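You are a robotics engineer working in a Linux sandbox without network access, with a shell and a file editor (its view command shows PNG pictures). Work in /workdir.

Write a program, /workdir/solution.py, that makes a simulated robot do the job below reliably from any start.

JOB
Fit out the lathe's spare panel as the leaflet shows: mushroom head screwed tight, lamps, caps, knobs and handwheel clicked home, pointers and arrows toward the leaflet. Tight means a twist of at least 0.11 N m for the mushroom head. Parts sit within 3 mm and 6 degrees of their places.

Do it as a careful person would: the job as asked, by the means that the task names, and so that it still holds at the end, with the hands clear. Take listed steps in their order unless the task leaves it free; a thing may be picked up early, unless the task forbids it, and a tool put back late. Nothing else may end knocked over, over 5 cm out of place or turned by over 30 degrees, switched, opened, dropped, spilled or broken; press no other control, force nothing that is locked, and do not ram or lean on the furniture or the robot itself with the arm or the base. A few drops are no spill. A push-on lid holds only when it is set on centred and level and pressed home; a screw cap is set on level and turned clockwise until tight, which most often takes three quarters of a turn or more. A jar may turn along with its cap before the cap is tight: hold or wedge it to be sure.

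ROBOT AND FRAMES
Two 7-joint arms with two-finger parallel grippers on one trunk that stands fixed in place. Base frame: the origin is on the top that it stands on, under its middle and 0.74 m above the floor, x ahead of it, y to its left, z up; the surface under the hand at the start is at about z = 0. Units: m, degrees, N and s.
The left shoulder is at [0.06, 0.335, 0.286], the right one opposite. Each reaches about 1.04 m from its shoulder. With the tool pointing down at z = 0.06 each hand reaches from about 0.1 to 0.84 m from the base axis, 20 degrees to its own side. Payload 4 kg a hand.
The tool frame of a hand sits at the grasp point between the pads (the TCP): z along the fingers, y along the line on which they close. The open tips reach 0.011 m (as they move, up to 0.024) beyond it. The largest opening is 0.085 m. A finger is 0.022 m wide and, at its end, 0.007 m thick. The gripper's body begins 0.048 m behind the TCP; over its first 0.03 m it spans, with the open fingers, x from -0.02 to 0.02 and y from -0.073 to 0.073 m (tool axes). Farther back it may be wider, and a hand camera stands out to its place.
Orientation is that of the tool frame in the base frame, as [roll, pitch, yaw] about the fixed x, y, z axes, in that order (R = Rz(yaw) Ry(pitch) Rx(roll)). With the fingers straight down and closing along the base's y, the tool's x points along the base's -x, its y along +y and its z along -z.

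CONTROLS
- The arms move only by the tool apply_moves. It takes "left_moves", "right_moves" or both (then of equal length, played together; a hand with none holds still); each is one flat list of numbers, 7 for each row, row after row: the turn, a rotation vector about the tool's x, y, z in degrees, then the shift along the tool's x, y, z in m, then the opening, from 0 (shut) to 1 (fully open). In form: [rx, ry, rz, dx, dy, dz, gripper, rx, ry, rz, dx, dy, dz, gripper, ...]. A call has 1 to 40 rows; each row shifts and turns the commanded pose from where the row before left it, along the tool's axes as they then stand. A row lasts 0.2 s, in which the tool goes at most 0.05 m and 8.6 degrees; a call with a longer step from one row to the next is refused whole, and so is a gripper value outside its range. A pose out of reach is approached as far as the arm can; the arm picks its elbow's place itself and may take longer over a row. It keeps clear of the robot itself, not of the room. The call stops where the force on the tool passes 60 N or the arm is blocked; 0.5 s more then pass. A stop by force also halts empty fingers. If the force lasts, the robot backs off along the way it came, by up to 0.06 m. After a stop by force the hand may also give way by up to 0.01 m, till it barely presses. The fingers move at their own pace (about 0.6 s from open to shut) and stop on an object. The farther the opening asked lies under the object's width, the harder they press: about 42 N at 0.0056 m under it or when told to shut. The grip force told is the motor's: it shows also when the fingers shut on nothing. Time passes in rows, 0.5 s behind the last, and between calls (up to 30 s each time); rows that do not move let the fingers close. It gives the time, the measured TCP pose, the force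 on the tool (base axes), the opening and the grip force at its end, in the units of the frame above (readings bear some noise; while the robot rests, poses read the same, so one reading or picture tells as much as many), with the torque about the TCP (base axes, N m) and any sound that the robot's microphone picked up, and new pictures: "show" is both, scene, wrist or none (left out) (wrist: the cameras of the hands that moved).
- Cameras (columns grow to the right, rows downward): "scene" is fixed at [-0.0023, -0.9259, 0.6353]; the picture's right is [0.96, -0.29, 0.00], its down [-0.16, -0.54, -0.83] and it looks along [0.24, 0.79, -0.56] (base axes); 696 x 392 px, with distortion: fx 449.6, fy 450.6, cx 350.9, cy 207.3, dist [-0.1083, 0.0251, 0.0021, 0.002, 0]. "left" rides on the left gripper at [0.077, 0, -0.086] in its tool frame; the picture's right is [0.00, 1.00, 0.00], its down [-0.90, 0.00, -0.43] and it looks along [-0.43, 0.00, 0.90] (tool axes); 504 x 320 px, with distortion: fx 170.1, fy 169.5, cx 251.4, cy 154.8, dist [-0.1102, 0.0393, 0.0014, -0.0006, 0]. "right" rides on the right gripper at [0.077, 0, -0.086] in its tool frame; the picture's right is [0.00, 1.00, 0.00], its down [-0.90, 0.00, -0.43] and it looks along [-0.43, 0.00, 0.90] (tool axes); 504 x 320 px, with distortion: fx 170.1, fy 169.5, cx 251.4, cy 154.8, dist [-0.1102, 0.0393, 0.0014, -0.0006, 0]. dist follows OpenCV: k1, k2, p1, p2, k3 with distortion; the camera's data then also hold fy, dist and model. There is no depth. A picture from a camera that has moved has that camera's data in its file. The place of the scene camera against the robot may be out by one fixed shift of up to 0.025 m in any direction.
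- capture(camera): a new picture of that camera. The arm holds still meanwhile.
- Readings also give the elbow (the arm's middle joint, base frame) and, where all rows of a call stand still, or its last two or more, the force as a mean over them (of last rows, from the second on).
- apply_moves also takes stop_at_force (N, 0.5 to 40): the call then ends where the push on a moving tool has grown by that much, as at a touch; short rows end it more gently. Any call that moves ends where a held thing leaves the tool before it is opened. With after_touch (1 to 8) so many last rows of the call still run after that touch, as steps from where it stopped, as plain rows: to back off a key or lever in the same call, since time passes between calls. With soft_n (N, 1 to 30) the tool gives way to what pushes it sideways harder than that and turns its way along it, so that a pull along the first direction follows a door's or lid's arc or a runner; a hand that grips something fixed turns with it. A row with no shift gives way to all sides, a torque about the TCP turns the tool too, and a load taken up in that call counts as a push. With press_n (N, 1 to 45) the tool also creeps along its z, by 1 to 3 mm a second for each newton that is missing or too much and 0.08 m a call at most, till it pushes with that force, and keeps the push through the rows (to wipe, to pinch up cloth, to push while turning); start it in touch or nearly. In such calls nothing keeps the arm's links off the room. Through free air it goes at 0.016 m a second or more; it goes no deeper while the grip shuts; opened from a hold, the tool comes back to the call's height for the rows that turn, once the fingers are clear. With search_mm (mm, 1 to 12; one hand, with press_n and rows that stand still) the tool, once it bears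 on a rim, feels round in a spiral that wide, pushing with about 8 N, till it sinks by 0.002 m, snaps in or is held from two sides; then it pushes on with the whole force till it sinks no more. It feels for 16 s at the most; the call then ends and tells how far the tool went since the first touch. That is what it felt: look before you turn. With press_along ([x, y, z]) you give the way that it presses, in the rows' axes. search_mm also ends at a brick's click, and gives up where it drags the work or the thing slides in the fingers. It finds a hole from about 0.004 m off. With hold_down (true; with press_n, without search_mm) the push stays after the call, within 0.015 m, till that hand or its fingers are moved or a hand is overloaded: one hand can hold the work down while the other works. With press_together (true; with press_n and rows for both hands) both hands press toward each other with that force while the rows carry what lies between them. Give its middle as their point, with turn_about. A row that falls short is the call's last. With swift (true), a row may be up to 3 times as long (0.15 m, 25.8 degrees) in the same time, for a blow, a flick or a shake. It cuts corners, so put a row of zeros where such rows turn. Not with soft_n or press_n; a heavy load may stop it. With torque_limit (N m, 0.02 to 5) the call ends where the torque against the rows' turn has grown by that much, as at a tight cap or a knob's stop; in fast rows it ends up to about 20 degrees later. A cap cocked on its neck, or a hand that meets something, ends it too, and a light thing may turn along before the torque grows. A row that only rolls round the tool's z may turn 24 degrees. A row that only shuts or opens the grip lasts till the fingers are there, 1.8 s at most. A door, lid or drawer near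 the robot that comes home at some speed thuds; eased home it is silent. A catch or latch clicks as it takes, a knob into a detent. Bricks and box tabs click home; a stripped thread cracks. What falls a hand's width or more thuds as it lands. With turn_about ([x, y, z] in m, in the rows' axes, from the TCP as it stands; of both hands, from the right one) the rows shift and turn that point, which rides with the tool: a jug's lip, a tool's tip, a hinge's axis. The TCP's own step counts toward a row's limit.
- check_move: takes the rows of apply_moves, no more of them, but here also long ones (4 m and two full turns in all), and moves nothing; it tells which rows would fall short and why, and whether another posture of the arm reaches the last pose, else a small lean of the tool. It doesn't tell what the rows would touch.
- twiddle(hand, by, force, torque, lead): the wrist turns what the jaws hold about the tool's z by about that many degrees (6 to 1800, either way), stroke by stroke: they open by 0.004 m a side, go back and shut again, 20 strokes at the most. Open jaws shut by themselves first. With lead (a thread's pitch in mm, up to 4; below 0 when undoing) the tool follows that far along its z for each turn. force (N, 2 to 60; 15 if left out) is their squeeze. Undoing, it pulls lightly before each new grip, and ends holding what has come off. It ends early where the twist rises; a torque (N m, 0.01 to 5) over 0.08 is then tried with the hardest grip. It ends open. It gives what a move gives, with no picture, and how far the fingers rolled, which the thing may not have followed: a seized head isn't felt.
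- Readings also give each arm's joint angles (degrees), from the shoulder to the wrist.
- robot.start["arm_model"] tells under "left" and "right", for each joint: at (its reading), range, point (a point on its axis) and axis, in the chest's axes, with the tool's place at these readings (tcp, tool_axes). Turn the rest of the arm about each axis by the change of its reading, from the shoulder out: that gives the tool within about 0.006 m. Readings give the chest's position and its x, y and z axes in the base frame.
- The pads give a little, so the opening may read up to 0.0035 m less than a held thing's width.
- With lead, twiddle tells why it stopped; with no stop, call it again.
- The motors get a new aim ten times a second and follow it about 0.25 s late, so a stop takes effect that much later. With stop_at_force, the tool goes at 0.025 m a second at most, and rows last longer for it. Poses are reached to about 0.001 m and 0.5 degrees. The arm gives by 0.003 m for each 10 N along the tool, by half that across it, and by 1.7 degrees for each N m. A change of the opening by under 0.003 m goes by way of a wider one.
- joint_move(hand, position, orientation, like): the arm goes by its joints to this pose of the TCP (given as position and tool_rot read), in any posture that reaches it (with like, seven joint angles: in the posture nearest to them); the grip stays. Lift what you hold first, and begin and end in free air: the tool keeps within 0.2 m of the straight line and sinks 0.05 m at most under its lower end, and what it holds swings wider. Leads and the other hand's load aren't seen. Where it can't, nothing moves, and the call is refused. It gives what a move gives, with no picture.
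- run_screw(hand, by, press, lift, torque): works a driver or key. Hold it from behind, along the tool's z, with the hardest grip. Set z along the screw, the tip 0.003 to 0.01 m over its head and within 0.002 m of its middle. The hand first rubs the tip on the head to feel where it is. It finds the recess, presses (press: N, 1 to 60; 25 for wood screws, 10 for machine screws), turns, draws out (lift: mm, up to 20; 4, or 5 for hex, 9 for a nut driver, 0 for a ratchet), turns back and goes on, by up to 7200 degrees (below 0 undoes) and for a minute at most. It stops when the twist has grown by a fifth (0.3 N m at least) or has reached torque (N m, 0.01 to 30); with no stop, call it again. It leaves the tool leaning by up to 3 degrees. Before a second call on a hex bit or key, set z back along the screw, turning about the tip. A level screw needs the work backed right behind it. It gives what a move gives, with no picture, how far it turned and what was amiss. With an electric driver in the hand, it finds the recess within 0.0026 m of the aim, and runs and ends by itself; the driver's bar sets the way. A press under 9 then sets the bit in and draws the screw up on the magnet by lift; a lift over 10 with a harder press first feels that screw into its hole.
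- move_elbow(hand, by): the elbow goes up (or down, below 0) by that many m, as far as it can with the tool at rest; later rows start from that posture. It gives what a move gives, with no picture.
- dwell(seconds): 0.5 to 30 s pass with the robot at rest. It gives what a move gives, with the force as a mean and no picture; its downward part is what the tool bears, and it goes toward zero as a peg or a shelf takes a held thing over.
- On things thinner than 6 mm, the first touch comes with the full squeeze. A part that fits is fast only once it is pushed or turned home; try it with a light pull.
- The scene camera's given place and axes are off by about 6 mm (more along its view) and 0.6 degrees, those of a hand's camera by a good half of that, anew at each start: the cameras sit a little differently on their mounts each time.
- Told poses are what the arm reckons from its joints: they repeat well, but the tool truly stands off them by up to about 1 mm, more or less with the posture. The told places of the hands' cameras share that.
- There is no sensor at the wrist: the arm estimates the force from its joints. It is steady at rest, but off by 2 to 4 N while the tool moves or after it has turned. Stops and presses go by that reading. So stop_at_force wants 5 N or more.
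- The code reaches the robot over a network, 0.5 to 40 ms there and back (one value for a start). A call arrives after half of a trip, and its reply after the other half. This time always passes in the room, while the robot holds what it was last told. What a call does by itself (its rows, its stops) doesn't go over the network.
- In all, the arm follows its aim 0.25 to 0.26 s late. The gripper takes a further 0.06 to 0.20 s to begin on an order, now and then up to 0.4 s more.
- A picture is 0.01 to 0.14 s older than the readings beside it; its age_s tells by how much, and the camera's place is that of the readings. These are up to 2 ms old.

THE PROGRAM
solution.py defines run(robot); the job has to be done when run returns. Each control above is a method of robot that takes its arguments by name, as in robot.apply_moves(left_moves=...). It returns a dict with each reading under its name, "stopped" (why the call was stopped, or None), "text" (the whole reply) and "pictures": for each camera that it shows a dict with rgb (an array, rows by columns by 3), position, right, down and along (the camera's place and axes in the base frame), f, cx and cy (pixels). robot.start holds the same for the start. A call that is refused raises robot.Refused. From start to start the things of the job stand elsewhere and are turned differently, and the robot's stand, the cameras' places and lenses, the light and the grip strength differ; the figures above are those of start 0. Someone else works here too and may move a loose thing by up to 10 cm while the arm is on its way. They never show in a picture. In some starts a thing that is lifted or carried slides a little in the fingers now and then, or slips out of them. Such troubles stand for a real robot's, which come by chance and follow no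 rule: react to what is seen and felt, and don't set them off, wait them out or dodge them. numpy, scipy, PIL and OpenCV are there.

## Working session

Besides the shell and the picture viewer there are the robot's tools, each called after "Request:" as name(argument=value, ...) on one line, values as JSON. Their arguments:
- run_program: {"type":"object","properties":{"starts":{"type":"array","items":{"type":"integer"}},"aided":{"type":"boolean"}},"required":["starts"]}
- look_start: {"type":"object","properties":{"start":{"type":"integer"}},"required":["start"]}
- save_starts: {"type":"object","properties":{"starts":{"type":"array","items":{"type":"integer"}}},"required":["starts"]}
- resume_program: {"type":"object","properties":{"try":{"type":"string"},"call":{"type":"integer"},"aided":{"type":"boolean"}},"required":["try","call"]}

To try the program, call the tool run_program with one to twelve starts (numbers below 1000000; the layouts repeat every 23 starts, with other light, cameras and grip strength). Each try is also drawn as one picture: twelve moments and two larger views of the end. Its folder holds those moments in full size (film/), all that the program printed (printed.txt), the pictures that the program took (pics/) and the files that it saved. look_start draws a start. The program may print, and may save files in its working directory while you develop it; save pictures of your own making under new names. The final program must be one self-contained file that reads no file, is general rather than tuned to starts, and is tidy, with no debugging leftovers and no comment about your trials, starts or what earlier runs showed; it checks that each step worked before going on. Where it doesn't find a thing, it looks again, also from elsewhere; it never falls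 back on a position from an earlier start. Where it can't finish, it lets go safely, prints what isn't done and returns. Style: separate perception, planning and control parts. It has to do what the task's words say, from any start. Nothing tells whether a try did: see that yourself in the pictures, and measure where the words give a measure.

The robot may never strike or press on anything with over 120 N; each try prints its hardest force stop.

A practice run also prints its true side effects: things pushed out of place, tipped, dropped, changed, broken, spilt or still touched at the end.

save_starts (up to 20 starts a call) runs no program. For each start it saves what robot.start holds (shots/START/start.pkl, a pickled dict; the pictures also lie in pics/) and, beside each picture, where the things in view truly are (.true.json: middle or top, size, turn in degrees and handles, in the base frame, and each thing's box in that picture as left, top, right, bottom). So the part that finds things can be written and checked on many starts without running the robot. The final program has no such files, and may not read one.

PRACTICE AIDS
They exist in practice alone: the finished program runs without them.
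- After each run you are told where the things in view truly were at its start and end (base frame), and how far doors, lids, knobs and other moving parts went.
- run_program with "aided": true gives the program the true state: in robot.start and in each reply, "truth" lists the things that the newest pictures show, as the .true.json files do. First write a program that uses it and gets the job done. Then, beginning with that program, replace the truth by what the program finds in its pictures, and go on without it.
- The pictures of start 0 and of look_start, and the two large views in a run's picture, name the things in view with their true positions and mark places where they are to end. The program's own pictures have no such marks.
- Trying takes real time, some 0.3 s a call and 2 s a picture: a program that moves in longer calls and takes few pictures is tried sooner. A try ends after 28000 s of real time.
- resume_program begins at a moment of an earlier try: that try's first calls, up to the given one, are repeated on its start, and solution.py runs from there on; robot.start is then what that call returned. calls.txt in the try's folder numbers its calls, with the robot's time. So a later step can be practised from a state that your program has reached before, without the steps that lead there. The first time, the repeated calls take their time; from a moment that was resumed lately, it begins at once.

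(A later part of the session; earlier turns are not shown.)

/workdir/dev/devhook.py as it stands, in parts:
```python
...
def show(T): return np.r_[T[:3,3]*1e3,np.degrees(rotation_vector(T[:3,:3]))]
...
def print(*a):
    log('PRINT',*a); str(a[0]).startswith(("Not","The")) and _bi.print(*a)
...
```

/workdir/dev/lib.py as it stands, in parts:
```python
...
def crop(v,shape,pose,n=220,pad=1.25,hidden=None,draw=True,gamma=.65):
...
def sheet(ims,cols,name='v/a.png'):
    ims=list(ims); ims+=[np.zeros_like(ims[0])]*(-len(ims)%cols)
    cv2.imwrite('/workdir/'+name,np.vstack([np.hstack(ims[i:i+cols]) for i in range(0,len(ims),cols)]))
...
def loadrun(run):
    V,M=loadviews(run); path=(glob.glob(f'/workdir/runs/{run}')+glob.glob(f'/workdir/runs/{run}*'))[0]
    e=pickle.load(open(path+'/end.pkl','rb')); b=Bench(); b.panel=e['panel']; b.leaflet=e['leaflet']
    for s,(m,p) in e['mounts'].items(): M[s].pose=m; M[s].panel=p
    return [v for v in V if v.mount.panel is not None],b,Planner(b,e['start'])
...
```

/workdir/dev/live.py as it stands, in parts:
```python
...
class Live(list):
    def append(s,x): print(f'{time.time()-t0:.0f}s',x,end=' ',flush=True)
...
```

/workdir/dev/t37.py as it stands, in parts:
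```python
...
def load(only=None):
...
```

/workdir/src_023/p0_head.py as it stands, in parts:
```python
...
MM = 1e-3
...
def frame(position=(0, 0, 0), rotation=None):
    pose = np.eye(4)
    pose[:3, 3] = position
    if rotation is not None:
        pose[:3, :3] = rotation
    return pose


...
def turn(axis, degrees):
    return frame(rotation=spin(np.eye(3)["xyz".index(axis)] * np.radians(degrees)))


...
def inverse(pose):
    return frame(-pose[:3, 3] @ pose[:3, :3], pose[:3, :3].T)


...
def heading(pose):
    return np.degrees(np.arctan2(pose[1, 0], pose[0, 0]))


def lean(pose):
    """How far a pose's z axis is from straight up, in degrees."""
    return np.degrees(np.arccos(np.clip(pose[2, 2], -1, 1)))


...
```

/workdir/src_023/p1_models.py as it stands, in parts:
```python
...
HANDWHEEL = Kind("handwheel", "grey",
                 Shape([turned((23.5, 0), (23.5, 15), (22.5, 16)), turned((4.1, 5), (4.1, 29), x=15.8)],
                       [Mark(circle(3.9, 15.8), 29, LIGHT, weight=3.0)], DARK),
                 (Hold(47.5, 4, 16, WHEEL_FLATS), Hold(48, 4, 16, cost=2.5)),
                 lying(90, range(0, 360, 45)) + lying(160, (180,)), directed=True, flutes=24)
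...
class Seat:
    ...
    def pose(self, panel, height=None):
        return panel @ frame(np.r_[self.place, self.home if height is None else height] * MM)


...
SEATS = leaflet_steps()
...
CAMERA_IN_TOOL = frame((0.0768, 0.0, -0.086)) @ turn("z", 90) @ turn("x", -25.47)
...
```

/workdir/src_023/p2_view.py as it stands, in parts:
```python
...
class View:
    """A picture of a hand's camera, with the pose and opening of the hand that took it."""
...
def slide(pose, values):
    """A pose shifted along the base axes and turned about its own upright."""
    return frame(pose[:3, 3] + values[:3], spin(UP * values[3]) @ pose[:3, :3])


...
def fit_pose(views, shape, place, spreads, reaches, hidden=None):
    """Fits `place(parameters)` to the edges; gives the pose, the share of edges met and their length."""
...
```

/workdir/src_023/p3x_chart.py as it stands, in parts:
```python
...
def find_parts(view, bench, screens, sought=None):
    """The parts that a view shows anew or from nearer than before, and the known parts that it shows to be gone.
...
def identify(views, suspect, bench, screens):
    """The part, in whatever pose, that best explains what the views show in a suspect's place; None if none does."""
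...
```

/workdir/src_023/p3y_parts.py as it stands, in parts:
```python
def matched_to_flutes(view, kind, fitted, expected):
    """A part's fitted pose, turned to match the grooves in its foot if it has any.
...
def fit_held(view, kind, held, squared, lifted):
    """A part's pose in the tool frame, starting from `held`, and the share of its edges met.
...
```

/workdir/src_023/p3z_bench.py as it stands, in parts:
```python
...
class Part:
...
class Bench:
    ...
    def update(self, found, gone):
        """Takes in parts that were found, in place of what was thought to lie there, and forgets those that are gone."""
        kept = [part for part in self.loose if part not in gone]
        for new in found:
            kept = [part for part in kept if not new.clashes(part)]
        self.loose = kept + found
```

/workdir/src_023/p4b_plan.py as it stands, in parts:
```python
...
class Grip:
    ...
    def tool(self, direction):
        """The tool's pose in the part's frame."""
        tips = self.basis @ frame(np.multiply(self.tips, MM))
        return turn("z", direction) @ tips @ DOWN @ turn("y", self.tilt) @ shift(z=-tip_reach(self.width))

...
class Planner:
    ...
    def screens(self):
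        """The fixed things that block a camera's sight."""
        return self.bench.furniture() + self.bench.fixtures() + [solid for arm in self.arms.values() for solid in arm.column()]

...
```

View /workdir/runs/023_start209/film.png

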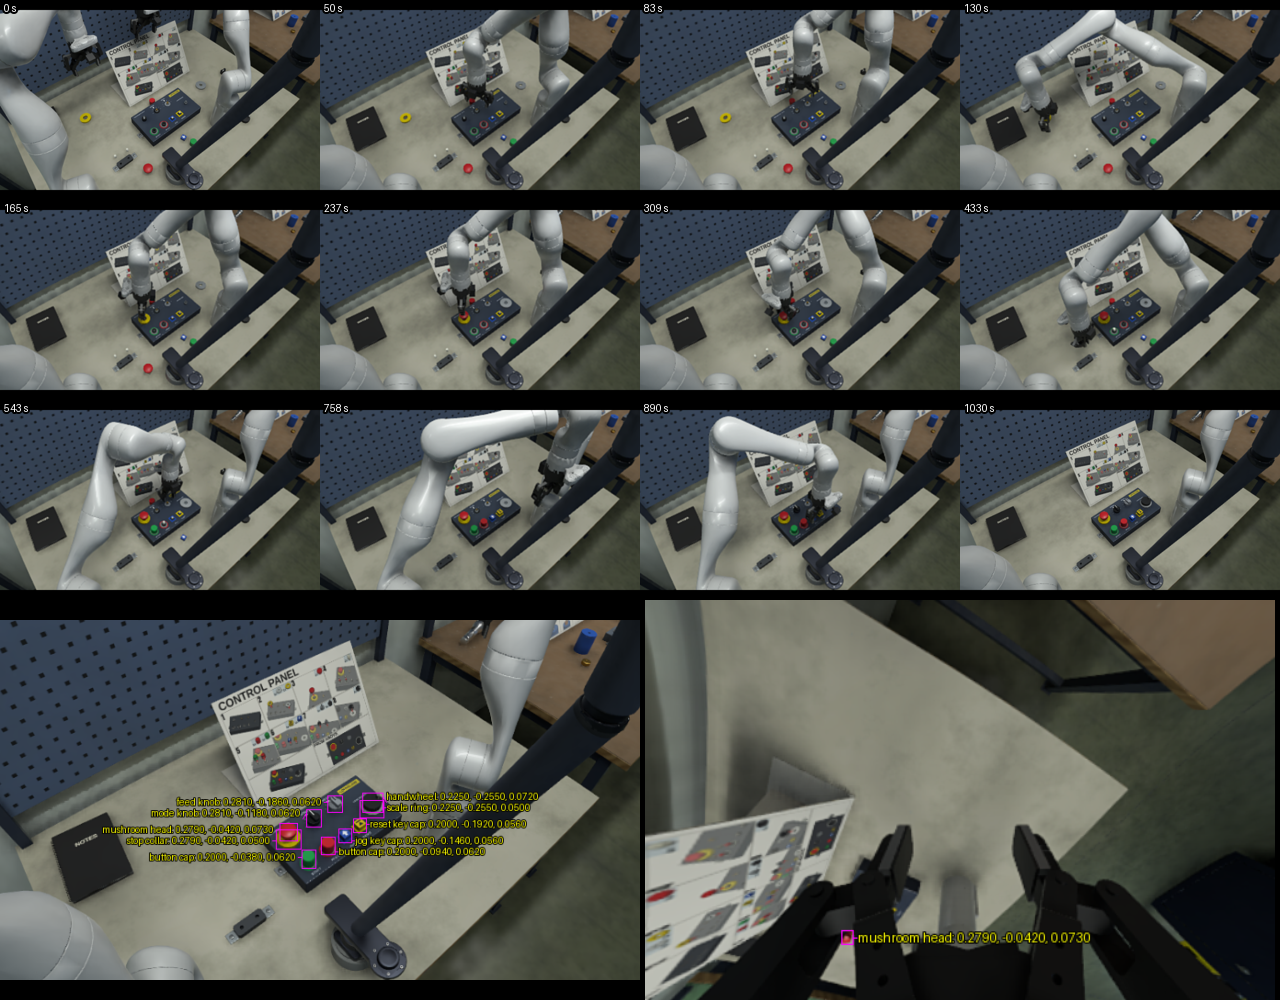

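```bash
cd /workdir && ls runs/023_start209/pics/*.png | tail -12; cat runs/023_start209/pics/486_right.json; python - <<'E'
import cv2,glob,numpy as np
fs=sorted(glob.glob('/workdir/runs/023_start209/pics/*.png'))[-9:]
ims=[]
for f in fs:
    im=cv2.imread(f); im=(255*(im/255)**.6).astype(np.uint8); cv2.putText(im,f[-14:],(5,15),0,.5,(0,255,255)); ims.append(im)
cv2.imwrite('/workdir/v/a.png',np.vstack([np.hstack(ims[i:i+3]) for i in (0,3,6)]))
E
cat dev/devhook.py
```

```text
runs/023_start209/pics/415_right.png
runs/023_start209/pics/422_right.png
runs/023_start209/pics/437_left.png
runs/023_start209/pics/461_right.png
runs/023_start209/pics/466_right.png
runs/023_start209/pics/472_right.png
runs/023_start209/pics/475_right.png
runs/023_start209/pics/478_right.png
runs/023_start209/pics/486_right.png
runs/023_start209/pics/491_right.png
runs/023_start209/pics/493_right.png
runs/023_start209/pics/499_right.png
{"position": [0.0204, -0.5598, 0.0629], "right": [-0.9678, -0.2515, -0.0006], "down": [-0.143, 0.5487, 0.8237], "along": [-0.2068, 0.7973, -0.5671], "f": 170.1, "cx": 251.4, "cy": 154.8, "fy": 169.5, "dist": [-0.1102, 0.0393, 0.0014, -0.0006, 0], "model": "radial", "age_s": 0.038}
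# ---- development harness (not part of the solution) ----
import pickle as _pk, builtins as _bi, time as _tm
_t0=_tm.time(); LIMIT=2700
_logf=open('log.txt','w')
def log(*a):
    _bi.print(*a,file=_logf,flush=True)
np.set_printoptions(precision=2,suppress=True,linewidth=170)
def show(T): return np.r_[T[:3,3]*1e3,np.degrees(rotation_vector(T[:3,:3]))]
class _Spy:
    KNOWN=('stopped','text','time','pictures','truth','chest','left_','right_','taken','joints allow')
    def __init__(s,r): s.r=r; s.start=r.start; s.Refused=r.Refused; s.n=0; s.truth=r.start.get('truth'); s.last=r.start
    def __getattr__(s,name):
        def f(**kw):
            s.n+=1
            if _tm.time()-_t0>LIMIT: raise RuntimeError('dev time limit')
            side=kw.get('hand') or kw.get('camera') or ('left' if 'left_moves' in kw else 'right')
            opts={k:(np.round(v,3).tolist() if not isinstance(v,(str,bool)) else v) for k,v in kw.items() if not k.endswith('_moves') and k not in('hand','camera')}
            try: r=getattr(s.r,name)(**kw)
            except Exception as e:
                log(f'#{s.n}',name,side,opts,'REFUSED',e); raise
            if r.get('truth'): s.truth=r['truth']
            extra={k:v for k,v in r.items() if not any(w in k for w in s.KNOWN)}
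            extra.update({k:v for k,v in r.items() if k.startswith(side+'_') and k[len(side)+1:] not in('position','tool_rot','contact_force','moment','opening','grip_force','joint angles','elbow','mean force')})
            if 'time' in r:
                s.last=r
                log(f"#{s.n} {r['time']} {name[:5]} {side[0]} n{len(kw.get(side+'_moves',[]))//7}",opts or '',np.array(r[side+'_position'])*1e3,r[side+'_tool_rot'],'F',r.get(side+'_mean force',r[side+'_contact_force']),'Mz',r[side+'_moment'][2],'w',round(r[side+'_opening']*1e3,1),np.round(r[side+'_joint angles']).astype(int).tolist(),'STOP '+r['stopped'] if r['stopped'] else '',extra or '')
            elif name!='capture' and 'every row' not in r['text']: log(f'#{s.n}',name,r['text'][:300])
            return r
        return f
_viewf=open('views.pkl','wb'); _nv=[0]
_look=Hand.look
def _look2(self):
    v=_look(self); v.index=_nv[0]; _nv[0]+=1
    _pk.dump(dict(pic=dict(rgb=v.rgb.astype(np.uint8),f=v.focal[0],fy=v.focal[1],cx=v.centre[0]+.5,cy=v.centre[1]+.5,dist=v.distortion),tool=v.tool,opening=v.opening,side=self.side,mount=self.mount.pose,truth=self.robot.truth,call=self.robot.n),_viewf); _viewf.flush()
    log(f'#{self.robot.n} view',v.index,self.side,[(t['name'],carry(inverse(v.tool),t['centre'])*1e3,t['yaw'],t['tilt']) for t in self.robot.truth or [] if np.linalg.norm(t['centre']-v.tool[:3,3])<.035] or '',[('TIPPED',t['name'],t['centre'],t['tilt']) for t in self.robot.truth or [] if t['tilt']>8] or '')
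    return v
Hand.look=_look2

def print(*a):
    log('PRINT',*a); str(a[0]).startswith(("Not","The")) and _bi.print(*a)
def _wrap(owner,name,after):
    f=getattr(owner,name) if owner else globals()[name]
    def g(*a,**k):
        t=_tm.process_time(); r=f(*a,**k); log(f'   {name} ({_tm.process_time()-t:.1f}s)',*after(r,*a)); return r
    setattr(owner,name,g) if owner else globals().__setitem__(name,g)
_wrap(None,'fit_held',lambda r,v,k,h,*a:(k.name,'d',(r[0][:3,3]-h[:3,3])*1e3,show(inverse(h)@r[0])[3:],round(r[1],2)))
_wrap(None,'fit_panel',lambda r,v,p,h:(show(inverse(p)@r),))
_wrap(None,'fit_mount',lambda r,v,*a:(show(r[0].panel),round(r[1],2),show(inverse(CAMERA_IN_TOOL)@r[0].pose)))
_wrap(None,'find_parts',lambda r,*a:([f'{p.kind.name} {(p.centre*1e3).round()} h{heading(p.pose):.0f} l{lean(p.pose):.0f} c{p.certainty:.2f} d{p.seen_from:.2f}' for p in r[0]],'gone',[p.kind.name for p in r[1]]))
_wrap(None,'identify',lambda p,*a:(p and f'{p.kind.name} {(p.centre*1e3).round(1)} h{heading(p.pose):.0f} l{lean(p.pose):.0f} c{p.certainty:.2f}',))
_sie=seat_is_empty
def seat_is_empty(view,seat,panel):
    r=fit_pose([view], seat.kind.shape, lambda values: slide(seat.pose(panel), values),[0.7 * MM, 0.7 * MM, 0.5 * MM, 0.03 if seat.kind.directed else 1e-6], (3, 2, 1.5))
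    log('   SEATED',seat.label,round(r[1],2),round(r[2])); return _sie(view,seat,panel)
_wrap(None,'find_panel',lambda r,*a:(None if r is None else show(r),))
_wrap(None,'find_leaflet',lambda r,*a:(None if r is None else show(r),))
_wrap(Planner,'plan',lambda r,s,part,seat,*a:('=====',seat.label,show(part.pose).round(),r and (r.side,r.grip.hold.width,r.grip.tilt,round(r.grip.tips[0]),r.grip.play,r.grip.rest,'seat' if r.seat else 'STAGE')))
_NAMES={k.name:k for k in (s.kind for s in SEATS)}
_spy=[None]; _job=[None]
_init=Job.__init__
def _init2(self,robot): _init(self,robot); _job[0]=self
Job.__init__=_init2
_run=run
def run(robot):
    _spy[0]=_Spy(robot); t=_tm.time()
    try: _run(_spy[0])
    except Exception:
        import traceback; log(traceback.format_exc()); _bi.print(traceback.format_exc()[-300:])
    b=_job[0].bench
    _pk.dump(dict(panel=b.panel,leaflet=b.leaflet,mounts={s:(h.mount.pose,h.mount.panel) for s,h in _job[0].rig.hands.items()},start={k:v for k,v in robot.start.items() if k!='pictures'}),open('end.pkl','wb'))
    log('END',_spy[0].n,'calls',_nv[0],'views',round(_tm.time()-t),'s real')
```

View /workdir/v/a.png

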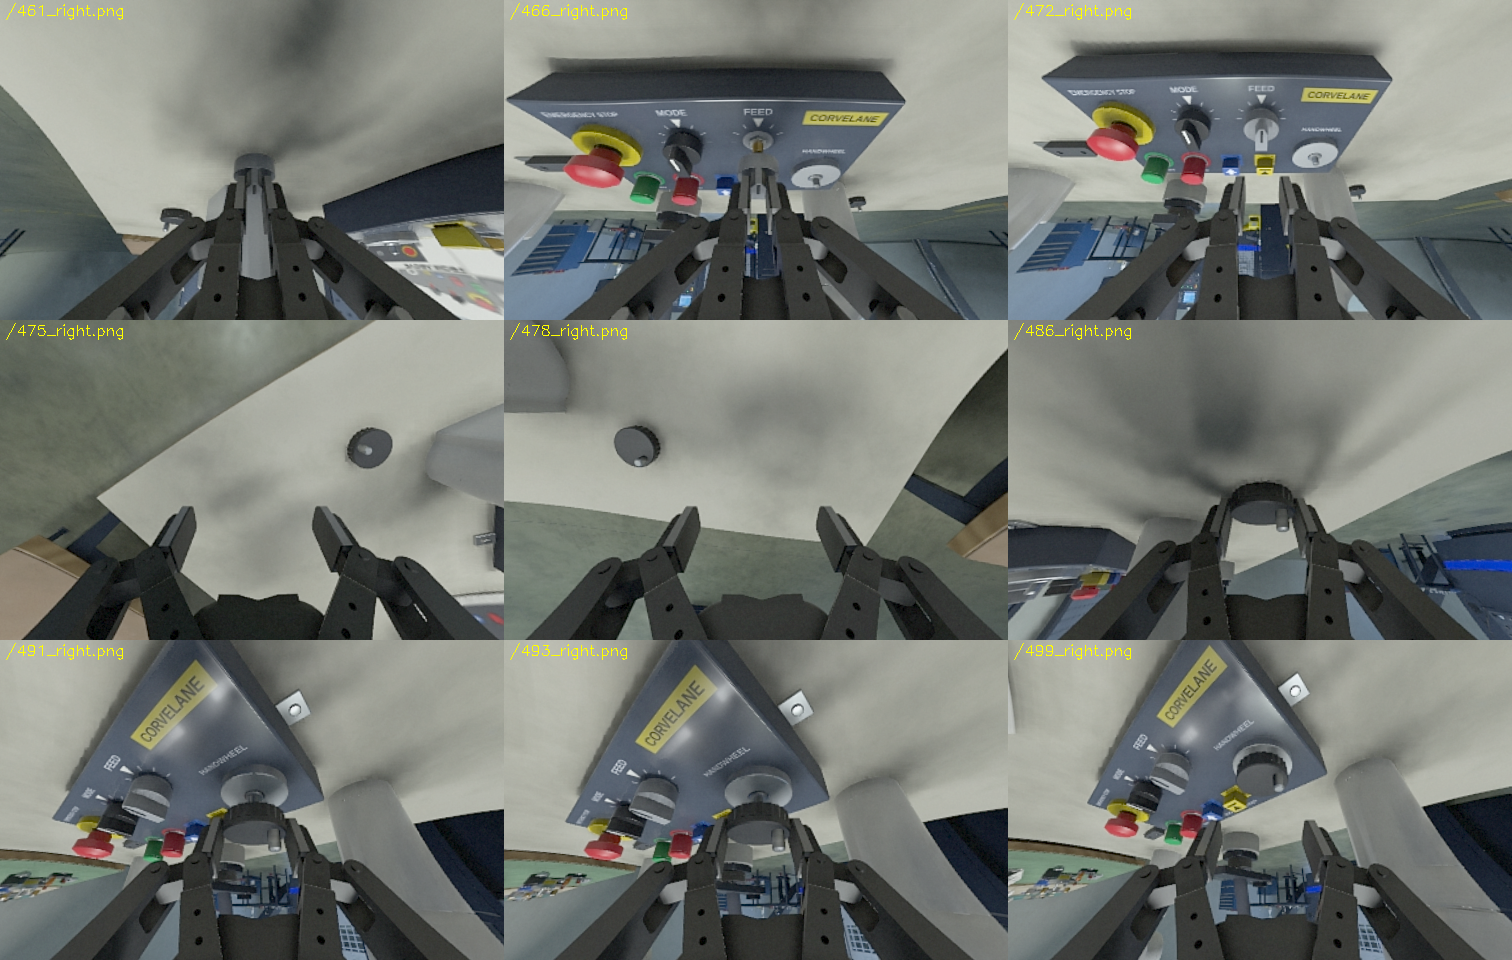

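```bash
cd /workdir && cat src/p*.py dev/devhook.py > solution.py && cat dev/t34.py; cat dev/part.sh
```

```text
from dev.lib import *
import glob,os,re,sys
# for every directed carry: true yaw in the last held view, hand turn after it, and true yaw after release
rows=[]
for p in sorted(glob.glob('/workdir/runs/01[2-79]_*')+glob.glob('/workdir/runs/02*')):
    run=os.path.basename(p)
    if run=='017_start115' or not os.path.exists(p+'/views.pkl'): continue
    f=open(p+'/views.pkl','rb'); V=[]
    while True:
        try: d=pickle.load(f); d.pop('pic'); V.append(d)
        except Exception: break
    L=open(p+'/log.txt').read().split('\n')
    for n,l in enumerate(L):
        if 'SEATED' in l and any(w in l for w in('handwheel','knob','key')):
            name=' '.join(l.split()[1:-2]).lower()
            i=[int(x.split()[2]) for x in L[:n] if re.match(r'#\d+ view',x)][-1]
            plan=[x for x in L[:n] if '=====' in x][-1]
            y=lambda v:next((t['yaw'] for t in v['truth'] or [] if t['name']==name),np.nan)
            ref=180 if abs(wrap(y(V[i])-180))<30 else -90
            rows.append((name,run,wrap(y(V[i-1])-ref),wrap(y(V[i])-ref),wrap(y(V[-1])-ref),plan[plan.index("('"):]))
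for name in ('handwheel','knob','key'):
    R=[r for r in rows if name in r[0]]; a=np.array([r[2:5] for r in R],float)
    print(name,len(R),np.nanmean(a,0),np.nanstd(a,0))
    for r in R:
        if abs(r[3])>=2 or abs(r[4])>=2: print('  ',*r)
#!/bin/bash
# run, label: compact log of the last carry of a seat
f=/workdir/runs/$1/log.txt; n=$(grep -n "===== $2" $f | tail -${3:-1} | head -1 | cut -d: -f1)
tail -n +$n $f | awk '{print} /SEATED|PRINT/{exit}' | grep -v "fit_panel\|n3  \|n5  \|n8  " | sed 's/ Mz [^ ]*//; s/ w \([0-9.]*\) \[[-0-9, ]*\]/ w\1/; s/stopped in row.*: the force.*touch[^{]*/touch /; s/stopped in row[^:]*: //; s/; the commanded[^{]*//; s/array//; s/  */ /g; s/([0-9.]*s)//; s/, .press_along.: [^}]*//' | cut -c1-${W:-170}
```

Request:
run_program(starts=[209], aided=true)

```text
start 209: the program ran to its end; ended at 1724 s after 673 calls; force stops 0; side effects: none; picture: runs/024_start209/film.png
truly, at the start (base frame, m): stop collar middle [0.494, 0.164, 0.005], turned 158.0 degrees; scale ring middle [0.286, -0.434, 0.005], turned 144.0 degrees; mushroom head middle [0.09, 0.084, 0.014], turned 91.0 degrees; pilot lamp middle [0.217, 0.102, 0.011], turned -143.0 degrees; button cap middle [0.058, -0.147, 0.015], turned -15.0 degrees; pilot lamp middle [0.224, 0.16, 0.011], turned 151.0 degrees; button cap middle [0.359, -0.15, 0.015], turned 48.0 degrees; mode knob middle [0.275, -0.612, 0.013], turned 11.0 degrees; jog key cap middle [0.106, -0.134, 0.008], turned 108.0 degrees; handwheel middle [-0.011, -0.443, 0.015], turned -132.0 degrees; leaflet middle [0.504, -0.257, 0.133], turned -90.0 degrees; notebook middle [0.57, 0.35, 0.007], turned -96.0 degrees
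truly, at the end (base frame, m): stop collar middle [0.279, -0.042, 0.05], turned 158.0 degrees; scale ring middle [0.225, -0.254, 0.05], turned -166.0 degrees; mushroom head middle [0.279, -0.042, 0.073], turned 42.0 degrees; button cap middle [0.2, -0.038, 0.062], turned 5.0 degrees; button cap middle [0.2, -0.094, 0.062], turned -2.0 degrees; mode knob middle [0.281, -0.118, 0.062], turned -90.0 degrees; feed knob middle [0.281, -0.186, 0.062], turned -90.0 degrees; jog key cap middle [0.2, -0.146, 0.056], turned -90.0 degrees; reset key cap middle [0.2, -0.192, 0.056], turned -90.0 degrees; handwheel middle [0.225, -0.255, 0.072], turned -91.0 degrees
The panel is fitted out.
```

```bash
cd /workdir && grep -n "PRINT\|=====" runs/024_start209/log.txt | cut -c1-200; dev/part.sh 024_start209 handwheel; python -m dev.t34 | cut -c1-120
```

```text
49:   plan (0.2s) ===== stop collar [494. 164.   0.   0.   0.   0.] ('right', 56, 0, 0, 7, 0.0, 'seat')
56:   plan (0.1s) ===== stop collar [494. 164.   0.   0.   0.  -0.] ('right', 56, 0, 0, 7, 0.0, 'seat')
81:   plan (1.1s) ===== scale ring [ 286. -434.    0.    0.    0.   -0.] ('right', 58, -20, -4, 7, 0.0, 'seat')
85:   plan (0.8s) ===== scale ring [ 287. -434.    0.    0.    0.    0.] ('right', 58, -20, -4, 7, 0.0, 'seat')
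107:   plan (0.2s) ===== mushroom head [89. 84.  0.  0.  0. -0.] ('right', 40, 0, 0, 7, 0.0, 'seat')
111:   plan (0.1s) ===== mushroom head [89. 84.  0.  0.  0.  0.] ('right', 40, 0, 0, 7, 0.0, 'seat')
159:   plan (0.2s) ===== START lamp [224. 160.   0.   0.   0.   0.] ('right', 12, 0, 0, 7, 0.0, 'seat')
163:   plan (0.1s) ===== START lamp [224. 161.   0.   0.   0.  -0.] ('right', 12, 0, 0, 7, 0.0, 'seat')
186:   plan (0.2s) ===== HOLD lamp [217. 102.   0.   0.   0.  -0.] ('right', 12, 0, 0, 7, 0.0, 'seat')
190:   plan (0.2s) ===== HOLD lamp [217. 102.   0.   0.   0.  -0.] ('right', 12, 0, 0, 7, 0.0, 'seat')
217:   plan (0.5s) ===== START cap [  57. -146.    0.    0.    0.    0.] ('left', 30, 0, 0, 7, 0.0, 'seat')
243:   plan (0.1s) ===== START cap [  57. -147.    0.    0.    0.    0.] ('left', 30, 0, 0, 7, 0.0, 'seat')
267:   plan (0.1s) ===== HOLD cap [ 358. -150.    0.    0.    0.    0.] ('left', 30, 0, 0, 7, 0.0, 'seat')
271:   plan (0.1s) ===== HOLD cap [ 358. -151.    0.    0.    0.   -0.] ('left', 30, 0, 0, 7, 0.0, 'seat')
294:   plan (0.1s) ===== JOG key cap [ 106. -134.    0.    0.    0.  108.] ('left', 22, 0, 0, 7, 0.0, 'seat')
298:   plan (0.1s) ===== JOG key cap [ 106. -134.    0.    0.    0.  109.] ('left', 22, 0, 0, 7, 0.0, 'seat')
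308:PRINT Setback: stopped in row 8 (left hand): the held thing left the tool; the commanded pose is now the measured one
313:   plan (2.4s) ===== JOG key cap [  37. -154.   11.  -10. -122.  122.] ('left', 22, 0, 0, 7, 90, 'STAGE')
328:   plan (0.7s) ===== JOG key cap [  35. -168.   11.   10.  123.  123.] ('left', 22, -60.0, -3, 7, 30, 'STAGE')
349:   plan (0.1s) ===== JOG key cap [ 382.  191.    0.   -0.   -0. -110.] ('left', 22, 0, 0, 7, 0.0, 'seat')
361:   plan (0.1s) ===== JOG key cap [ 382.  191.    0.   -0.   -0. -110.] ('left', 22, 0, 0, 7, 0.0, 'seat')
384:   plan (0.8s) ===== RESET key cap [  95. -471.    0.   -0.   -0. -102.] ('right', 22, -30, 0, 7, 0.0, 'seat')
392:   plan (0.5s) ===== RESET key cap [  96. -472.    0.   -0.   -0. -102.] ('right', 22, -30, 0, 7, 0.0, 'seat')
434:   plan (0.1s) ===== MODE knob [ 276. -614.    0.    0.    0.    9.] ('right', 12, 0, 0, 7, 0.0, 'seat')
441:   plan (0.1s) ===== MODE knob [ 276. -612.    0.    0.    0.   11.] ('right', 12, 0, 0, 7, 0.0, 'seat')
465:   plan (5.4s) ===== FEED knob [  18. -251.    0.    0.    0.   29.] ('right', 12, -30, 0, 7, 0.0, 'seat')
478:   plan (13.5s) ===== FEED knob [  19. -251.    0.    0.    0.   29.] ('right', 12, -30, 0, 7, 0.0, 'seat')
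514:   plan (1.0s) ===== handwheel [ -11. -442.    0.    0.    0.   83.] ('right', 47.5, -30, 0, 7, 0.0, 'seat')
522:   plan (2.5s) ===== handwheel [ -10. -443.    0.   -0.   -0. -132.] ('right', 47.5, -30, 0, 7, 0.0, 'seat')
533:PRINT Setback: stopped in row 8 (right hand): the held thing left the tool; the commanded pose is now the measured one
538:   plan (18.7s) ===== handwheel [ -21. -495.   23.  -97.  -11.   70.] ('right', 48, -30, 0, 7, 90, 'STAGE')
559:   plan (17.4s) ===== handwheel [ -20. -496.   23. -105.   46.  111.] ('right', 48, -30, -4, 7, 90, 'STAGE')
587:   plan (0.3s) ===== handwheel [389. 188.  23.  29.  86. -19.] ('left', 48, 45.0, 6, 7, 0, 'STAGE')
613:   plan (0.1s) ===== handwheel [389. 188.  23.  29.  86. -18.] ('left', 48, 45.0, 6, 7, 0, 'STAGE')
629:   plan (1.6s) ===== handwheel [ 403.  180.   23. -111.   33.  113.] ('right', 48, 53.0, 6, 7, 0, 'STAGE')
655:   plan (2.7s) ===== handwheel [ 387.  191.   23.  -99. -134.  -23.] ('left', 48, -125.0, -6, 7, 90, 'STAGE')
678:   plan (0.3s) ===== handwheel [ 387.  191.   23. -123. -111.  -23.] ('left', 48, -125.0, -6, 7, 90, 'STAGE')
702:   plan (0.3s) ===== handwheel [389. 190.  23. -84.  39.  42.] ('left', 48, 45.0, 6, 7, 0, 'STAGE')
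721:   plan (0.2s) ===== handwheel [389. 190.  23. -73. -62. -59.] ('left', 48, 45.0, 6, 7, 0, 'STAGE')
742:   plan (0.1s) ===== handwheel [ 385.  190.    0.   -0.   -0. -120.] ('left', 47.5, 0, 0, 7, 0.0, 'seat')
757:   plan (0.1s) ===== handwheel [ 385.  190.    0.   -0.   -0. -119.] ('left', 47.5, 0, 0, 7, 0.0, 'seat')
784:PRINT The panel is fitted out.
 plan  ===== handwheel [ 385. 190. 0. -0. -0. -119.] ('left', 47.5, 0, 0, 7, 0.0, 'seat')
#653 1682.9 apply l n11 [384.9 189.8 80.9] [179.8, -0.1, -85.3] F [-0.43, -0.19, -0.55] w61.1 
#655 1687.2 apply l n11 {'stop_at_force': 7} [384.7 189.9 25.5] [179.8, -0.1, -85.3] F [-0.28, -1.5, -0.4] w61.1 
#657 view 122 left [('handwheel', ([-0.1 , -0.23, 10.5 ]), -119.0, 0)] 
 fit_held  handwheel d [-1.15 0. -0. ] [ 0. -0. -0.01] 0.61
#660 1696.1 apply l n23 [ 226.3 -256.2 137.6] [-179.9, -0.2, -56.4] F [0.16, -1.45, -0.36] w47.1 
#661 1698.0 apply l n7 [ 225.9 -255.8 100.3] [-179.9, -0.2, -56.4] F [0.41, -1.41, -1.01] w47.1 
#662 view 123 left [('handwheel', ([ 0.19, 0.05, 10.3 ]), -90.0, 0)] 
 fit_held  handwheel d [ 0.14 0.2 -0.01] [-0.61 0.93 0.54] 0.53
#663 1699.5 apply l n4 [ 225.9 -255.3 96.4] [179.9, -1.3, -56.9] F [0.63, -1.43, -0.53] w47.1 
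#664 1701.4 apply l n11 {'stop_at_force': 7} [ 225. -255.1 90.1] [179.9, -1.2, -56.9] F [0.2, 0.6, -0.6] w47.1 STOP the force on the tool changed by as much as was asked
#665 1703.3 apply l n8 {'press_n': 12} [ 225. -255.1 82.3] [179.9, -0.9, -56.9] F [-0.69, 2.43, 3.5] w47.1 STOP it sank and bears again, or is held from two sides{'the le
#666 1705.5 apply l n8 {'press_n': 14} [ 225. -255.1 82.2] [179.9, -1.0, -56.9] F [-1.31, 5.93, 12.57] w47.1 
#669 view 124 left 
 SEATED handwheel 0.66 272
handwheel 29 [0.69 0.76 0.07] [2.14 2.39 1.11]
   handwheel 016_start106 2.0 2.0 2.0 ('right', 48, -42, -4, 7, 0.0, 'seat')
   handwheel 017_start116 -1.0 4.0 4.0 ('left', 48, 20, 0, 7, 0.0, 'seat')
   handwheel 017_start117 -2.0 -3.0 -3.0 ('right', 48, -30, 0, 7, 0.0, 'seat')
   handwheel 020_start107 7.0 7.0 0.0 ('right', 48, 0, 0, 7, 0.0, 'seat')
   handwheel 020_start108 6.0 7.0 0.0 ('left', 48, 0, 0, 7, 0.0, 'seat')
   handwheel 020_start120 7.0 7.0 1.0 ('left', 48, 0, 0, 7, 0.0, 'seat')
knob 61 [0.43 0.33 0.2 ] [1.48 1.22 0.73]
   mode knob 016_start100 3.0 2.0 2.0 ('left', 34, -10, 0, 7, 0.0, 'seat')
   mode knob 017_start120 3.0 4.0 4.0 ('left', 34, -10, 0, 7, 0.0, 'seat')
   feed knob 017_start122 4.0 3.0 3.0 ('right', 34, -20, 0, 7, 0.0, 'seat')
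   feed knob 020_start122 10.0 8.0 nan ('right', 34, -20, 0, 7, 0.0, 'seat')
key 78 [0.14 0.1  0.1 ] [0.42 0.38 0.38]
```

```bash
cd /workdir && cat > dev/t40.py <<'E'
from dev.lib import *
import json
V,b,P=loadrun('024_start209')
M=[v.mount for v in V if v.side=='right'][0]
def pic(n):
    j=json.load(open(f'runs/023_start209/pics/{n}_right.json')); j['rgb']=cv2.imread(f'runs/023_start209/pics/{n}_right.png')[...,::-1]
    R=Rotation.from_matrix(np.c_[j['right'],j['down'],j['along']]).as_matrix()
    return View(j,frame(j['position'],R)@inverse(CAMERA_IN_TOOL),.085 if n<480 else .047 if n<499 else .061,M)
K=HANDWHEEL
v=pic(475),pic(478)
p=identify(v,Part(K,frame((-.011,-.443,0))@turn('z',-132)),b,P.screens()); print(show(p.pose),p.certainty)
for x in v:
    b.loose=[]; print([(q.kind.name,show(q.pose),q.certainty) for q in find_parts(x,b,P.screens())[0]])
held=inverse(pic(486).tool)@p.pose; print(show(held), heading(inverse(held)))
ims=[]
for n in (486,491,493):
    x=pic(n); old=held
    m=matched_to_flutes
    def spy(view,kind,fitted,exp):
        r=m(view,kind,fitted,exp); print('  exp',heading(exp),'fit',heading(fitted),'flutes',heading(r)); return r
    import dev.lib as L; L.matched_to_flutes=spy
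    held,share=fit_held(x,K,held,False,n>486); L.matched_to_flutes=m
    print(n,show(x.tool@held),share,lean(x.tool))
    ims+=[crop(x,K.shape,x.tool@held,380),crop(x,K.shape,x.tool@held,380,draw=False,gamma=.5)]
x=pic(499); s=SEATS[-1].pose(M.panel)
r=fit_pose([x],K.shape,lambda q:slide(s,q),[.7*MM,.7*MM,.5*MM,.1],(3,2,1.5)); print(show(r[0]),r[1],heading(matched_to_flutes(x,K,r[0],r[0])))
ims+=[crop(x,K.shape,r[0],380),crop(x,K.shape,r[0],380,draw=False,gamma=.5)]
sheet(ims,4)
E
python -m dev.t40
```

```text
[  -9.28 -444.29    0.     -0.     -0.   -132.54] 2.135111845867955
[('handwheel', array([  -9.59, -444.35,    0.  ,   -0.  ,   -0.  , -131.2 ]), np.float64(2.237648117435982))]
[('handwheel', array([  -9.08, -444.37,    0.  ,   -0.  ,   -0.  , -135.39]), np.float64(2.030885789193602))]
[   4.94   -0.29   28.08 -141.78  -77.16   37.99] 57.122875883449645
  exp -132.53937798022162 fit -130.8815124693622 flutes -131.71044522479195
486 [  -9.34 -444.69   -0.21   -0.     -0.   -131.71] 0.4901871531994798 150.01514722243758
  exp -93.58634950788698 fit -87.90695102847675 flutes -90.74724518027219
491 [ 225.55 -255.27   73.72   -0.12    0.42  -90.75] 0.560491334478615 149.97682189026102
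  exp -92.55600051456413 fit -88.48390078119652 flutes -90.52004921884156
493 [ 226.22 -255.42   73.39   -0.13    0.47  -90.52] 0.5734459845468859 149.9802781728449
[ 225.65 -255.24   56.64   -0.     -0.    -97.95] 0.6539598832384486 -96.14094622433069
```

View /workdir/v/a.png

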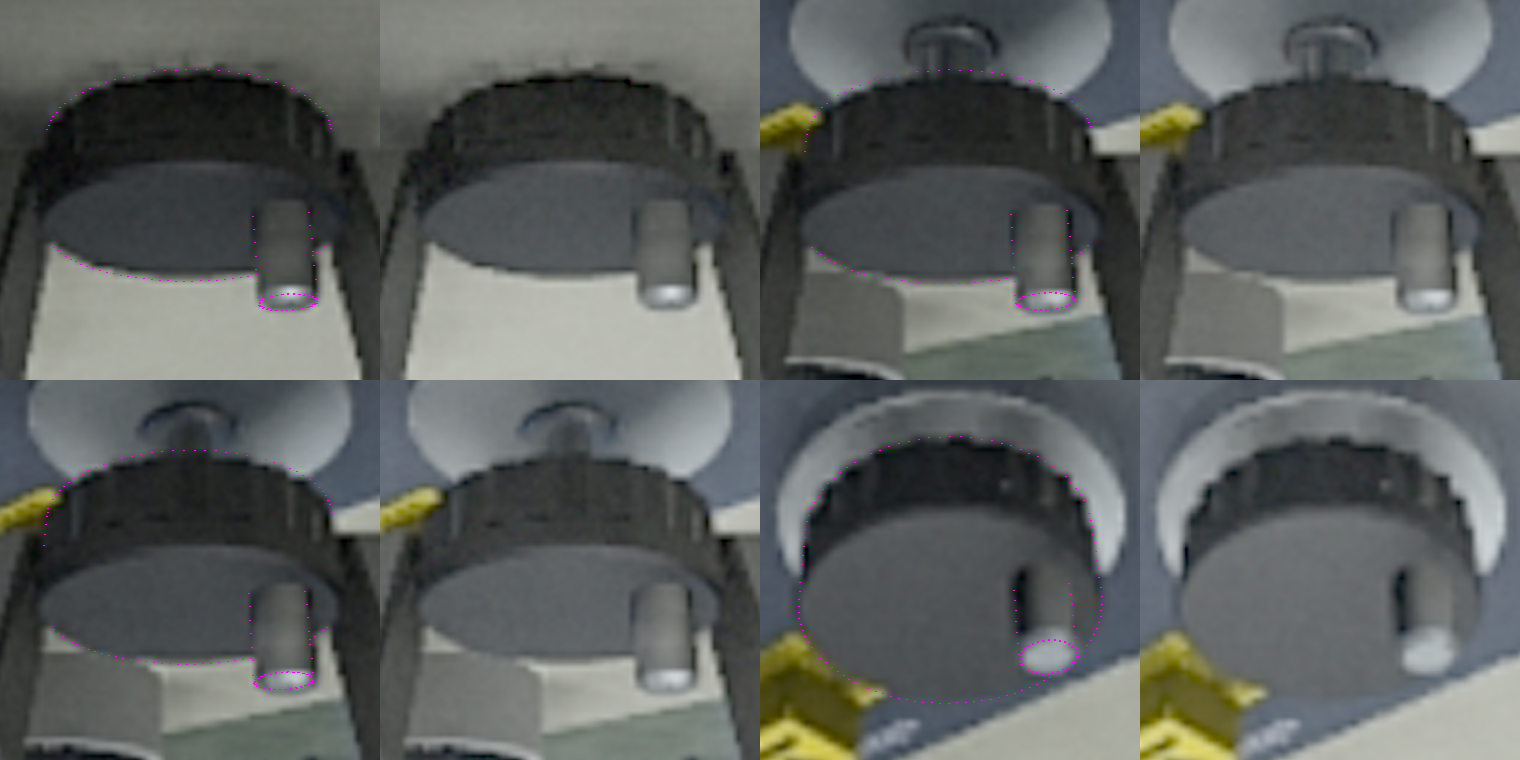

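```bash
cd /workdir && cat > dev/t41.py <<'E'
from dev.lib import *
import re
for p in sorted(glob.glob('/workdir/runs/0*')):
    run=os.path.basename(p)
    if not os.path.exists(p+'/views.pkl'): continue
    f=open(p+'/views.pkl','rb'); V=[]
    while True:
        try: d=pickle.load(f); d.pop('pic'); V.append(d)
        except Exception: break
    row=[];last={}
    for i,v in enumerate(V):
        hit=None
        for t in v['truth'] or []:
            w={'handwheel':47.3,'mode knob':33.7,'feed knob':33.7}.get(t['name'])
            if w and abs(v['opening']*1e3-w)<2 and np.linalg.norm(t['centre']-v['tool'][:3,3])<.03 and t['tilt']<5:
                y=v['tool'][:3,1]; c=np.degrees(np.arctan2(y[1],y[0]))
                if not row: row=[t['name'][:5],f"tilt{180-lean(v['tool']):.0f}",f"before {(c-last.get(t['name'],np.nan))%90:.0f} |"]
                hit=1; row.append(f"{(c-t['yaw'])%90:.1f}({v['opening']*1e3:.1f})")
        if not hit:
            if row: print(run,*row); row=[]
            last.update({t['name']:t['yaw'] for t in v['truth'] or []})
E
python -m dev.t41 | sort -k2,2 -s
```

```text
011_start0 feed  tilt0 before 70 | 69.6(33.6) 69.5(33.6)
012_start4 feed  tilt42 before 40 | 40.4(34.0) 40.4(34.0)
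012_start7 feed  tilt20 before 29 | 28.8(33.6) 28.7(33.6)
013_start37 feed  tilt30 before 39 | 38.8(34.0) 38.5(34.0)
016_start105 feed  tilt20 before 49 | 48.7(33.6) 49.3(33.6) 49.3(33.6)
017_start117 feed  tilt20 before 81 | 81.7(33.6) 81.2(33.6)
017_start119 feed  tilt42 before 39 | 38.7(33.9) 38.2(33.9)
017_start122 feed  tilt20 before 29 | 29.3(33.6) 28.9(33.6)
020_start122 feed  tilt20 before 29 | 28.7(33.6) 28.6(33.6)
022_start105 feed  tilt20 before 49 | 49.2(33.6) 49.8(33.6)
022_start106 feed  tilt30 before 40 | 40.1(34.1)
022_start119 feed  tilt42 before 38 | 38.0(33.9)
008_start0 handw tilt0 before 0 | 0.0(48.0) 89.9(48.0)
011_start0 handw tilt20 before 30 | 30.1(47.7) 30.5(47.7) 30.0(47.7)
012_start10 handw tilt10 before 15 | 14.5(47.5)
012_start10 handw tilt10 before 20 | 19.5(48.0) 19.9(48.0) 20.3(48.0)
012_start2 handw tilt30 before 52 | 51.9(47.6)
012_start2 handw tilt10 before 33 | 32.8(47.3) 32.2(47.3)
012_start7 handw tilt30 before 10 | 10.3(47.3) 10.8(47.3) 11.2(47.3)
012_start9 handw tilt0 before 11 | 10.6(47.2) 10.4(47.2) 9.8(47.2)
013_start26 handw tilt0 before 23 | 22.7(48.0) 22.5(48.0) 23.0(48.0) 22.5(48.0)
013_start28 handw tilt0 before 12 | 12.1(47.1) 12.6(47.1) 12.2(47.1)
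013_start31 handw tilt0 before 48 | 48.1(48.0) 48.0(48.0)
013_start34 handw tilt10 before 23 | 23.5(48.0) 23.1(48.0) 23.6(48.0)
013_start35 handw tilt0 before 70 | 69.7(48.1) 70.0(48.1)
013_start39 handw tilt0 before 58 | 57.8(47.1)
013_start39 handw tilt0 before 50 | 50.6(47.6) 55.3(47.1) 54.5(47.1)
013_start43 handw tilt10 before 38 | 38.0(47.6) 38.2(47.6)
015_start47 handw tilt45 before 28 | 28.1(47.7)
015_start47 handw tilt20 before 29 | 29.0(47.7) 32.3(47.1)
015_start55 handw tilt45 before 82 | 80.6(47.2)
015_start61 handw tilt45 before 41 | 41.2(47.9)
015_start61 handw tilt45 before 19 | 57.0(47.2)
015_start61 handw tilt0 before 22 | 21.9(47.9) 21.2(47.9) 21.7(47.9)
016_start100 handw tilt0 before 48 | 47.9(48.1)
016_start100 handw tilt0 before 49 | 49.2(47.7) 49.3(47.7)
016_start101 handw tilt0 before 9 | 9.4(47.2) 9.2(47.2)
016_start102 handw tilt10 before 28 | 27.7(47.5) 28.3(47.5)
016_start103 handw tilt10 before 18 | 18.1(47.5) 18.3(47.5) 17.7(47.5)
016_start104 handw tilt0 before 11 | 10.9(47.2) 10.8(47.2)
016_start105 handw tilt10 before 4 | 4.3(47.7) 4.5(47.7)
016_start106 handw tilt42 before 19 | 18.9(48.0) 19.3(48.0) 19.3(48.0)
016_start107 handw tilt0 before 84 | 84.0(47.7) 83.9(47.7)
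016_start108 handw tilt0 before 28 | 28.0(47.7) 28.1(47.7)
016_start109 handw tilt0 before 78 | 78.2(47.3) 77.4(47.3)
016_start110 handw tilt10 before 81 | 79.9(47.1) 80.1(47.1)
016_start111 handw tilt10 before 8 | 7.7(47.6) 7.9(47.6)
017_start108 handw tilt0 before 59 | 59.2(47.7) 59.3(47.7) 59.3(47.7)
017_start112 handw tilt10 before 38 | 38.4(47.6)
017_start112 handw tilt10 before 70 | 69.5(48.0)
017_start112 handw tilt10 before 61 | 61.3(47.6) 60.9(47.6)
017_start113 handw tilt10 before 20 | 19.8(47.9) 20.1(47.9)
017_start114 handw tilt20 before 72 | 72.1(47.6) 71.7(47.6)
017_start116 handw tilt20 before 17 | 17.3(47.6) 17.2(47.6)
017_start117 handw tilt30 before 49 | 49.4(48.1) 49.5(48.1) 49.0(48.1)
017_start118 handw tilt0 before 30 | 30.6(47.6) 29.8(47.6)
017_start119 handw tilt10 before 29 | 30.1(47.6) 29.3(47.6)
017_start120 handw tilt0 before 78 | 77.8(47.2) 78.2(47.2)
017_start121 handw tilt10 before 28 | 28.3(47.6) 27.6(47.6) 28.1(47.6)
017_start122 handw tilt30 before 11 | 10.8(47.3) 11.2(47.3)
019_start116 handw tilt20 before nan | 12.7(47.3) 12.7(47.3) 12.6(47.3) 12.8(47.3) 11.9(47.3) 12.7(47.3) 12.6(47.3)
020_start107 handw tilt0 before 83 | 82.8(47.7)
020_start107 handw tilt0 before 59 | 58.7(47.4) 58.4(47.4)
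020_start108 handw tilt0 before 40 | 40.0(47.7)
020_start108 handw tilt0 before 80 | 80.0(47.1) 80.2(47.1)
020_start120 handw tilt0 before 78 | 78.3(47.2) 78.7(47.2)
020_start122 handw tilt30 before 11 | 11.1(47.3)
022_start101 handw tilt10 before 80 | 80.1(47.2)
022_start102 handw tilt10 before 36 | 36.3(47.1)
022_start104 handw tilt0 before 12 | 12.0(47.2)
022_start106 handw tilt42 before 31 | 30.9(47.1)
022_start109 handw tilt0 before 7 | 7.0(47.5)
022_start110 handw tilt10 before 81 | 81.0(47.1)
022_start111 handw tilt10 before 7 | 7.4(47.6) 8.2(47.6)
022_start113 handw tilt10 before 10 | 9.9(47.3) 10.2(47.3) 10.8(47.3) 10.1(47.3) 9.9(47.3)
022_start114 handw tilt20 before 80 | 79.7(47.2)
022_start119 handw tilt10 before 34 | 34.5(47.2)
022_start121 handw tilt10 before 33 | 32.7(47.2)
024_start209 handw tilt30 before 56 | 56.4(47.1)
024_start209 handw tilt45 before 50 | 79.7(47.1)
024_start209 handw tilt0 before 34 | 33.7(47.1) 33.6(47.1)
013_start28 mode  tilt10 before 70 | 70.4(34.0) 70.6(34.0)
013_start31 mode  tilt10 before 68 | 68.3(33.5) 68.8(33.5)
016_start100 mode  tilt10 before 60 | 60.0(34.0) 59.7(34.0)
016_start102 mode  tilt20 before 39 | 38.9(33.8) 38.7(33.8)
017_start120 mode  tilt10 before 71 | 70.6(33.9)
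020_start100 mode  tilt10 before 60 | 60.0(34.0)
020_start120 mode  tilt10 before 71 | 70.5(33.9)
020_start120 mode  tilt45 before 72 | 12.2(33.6)
022_start102 mode  tilt20 before 39 | 38.9(33.8)
```

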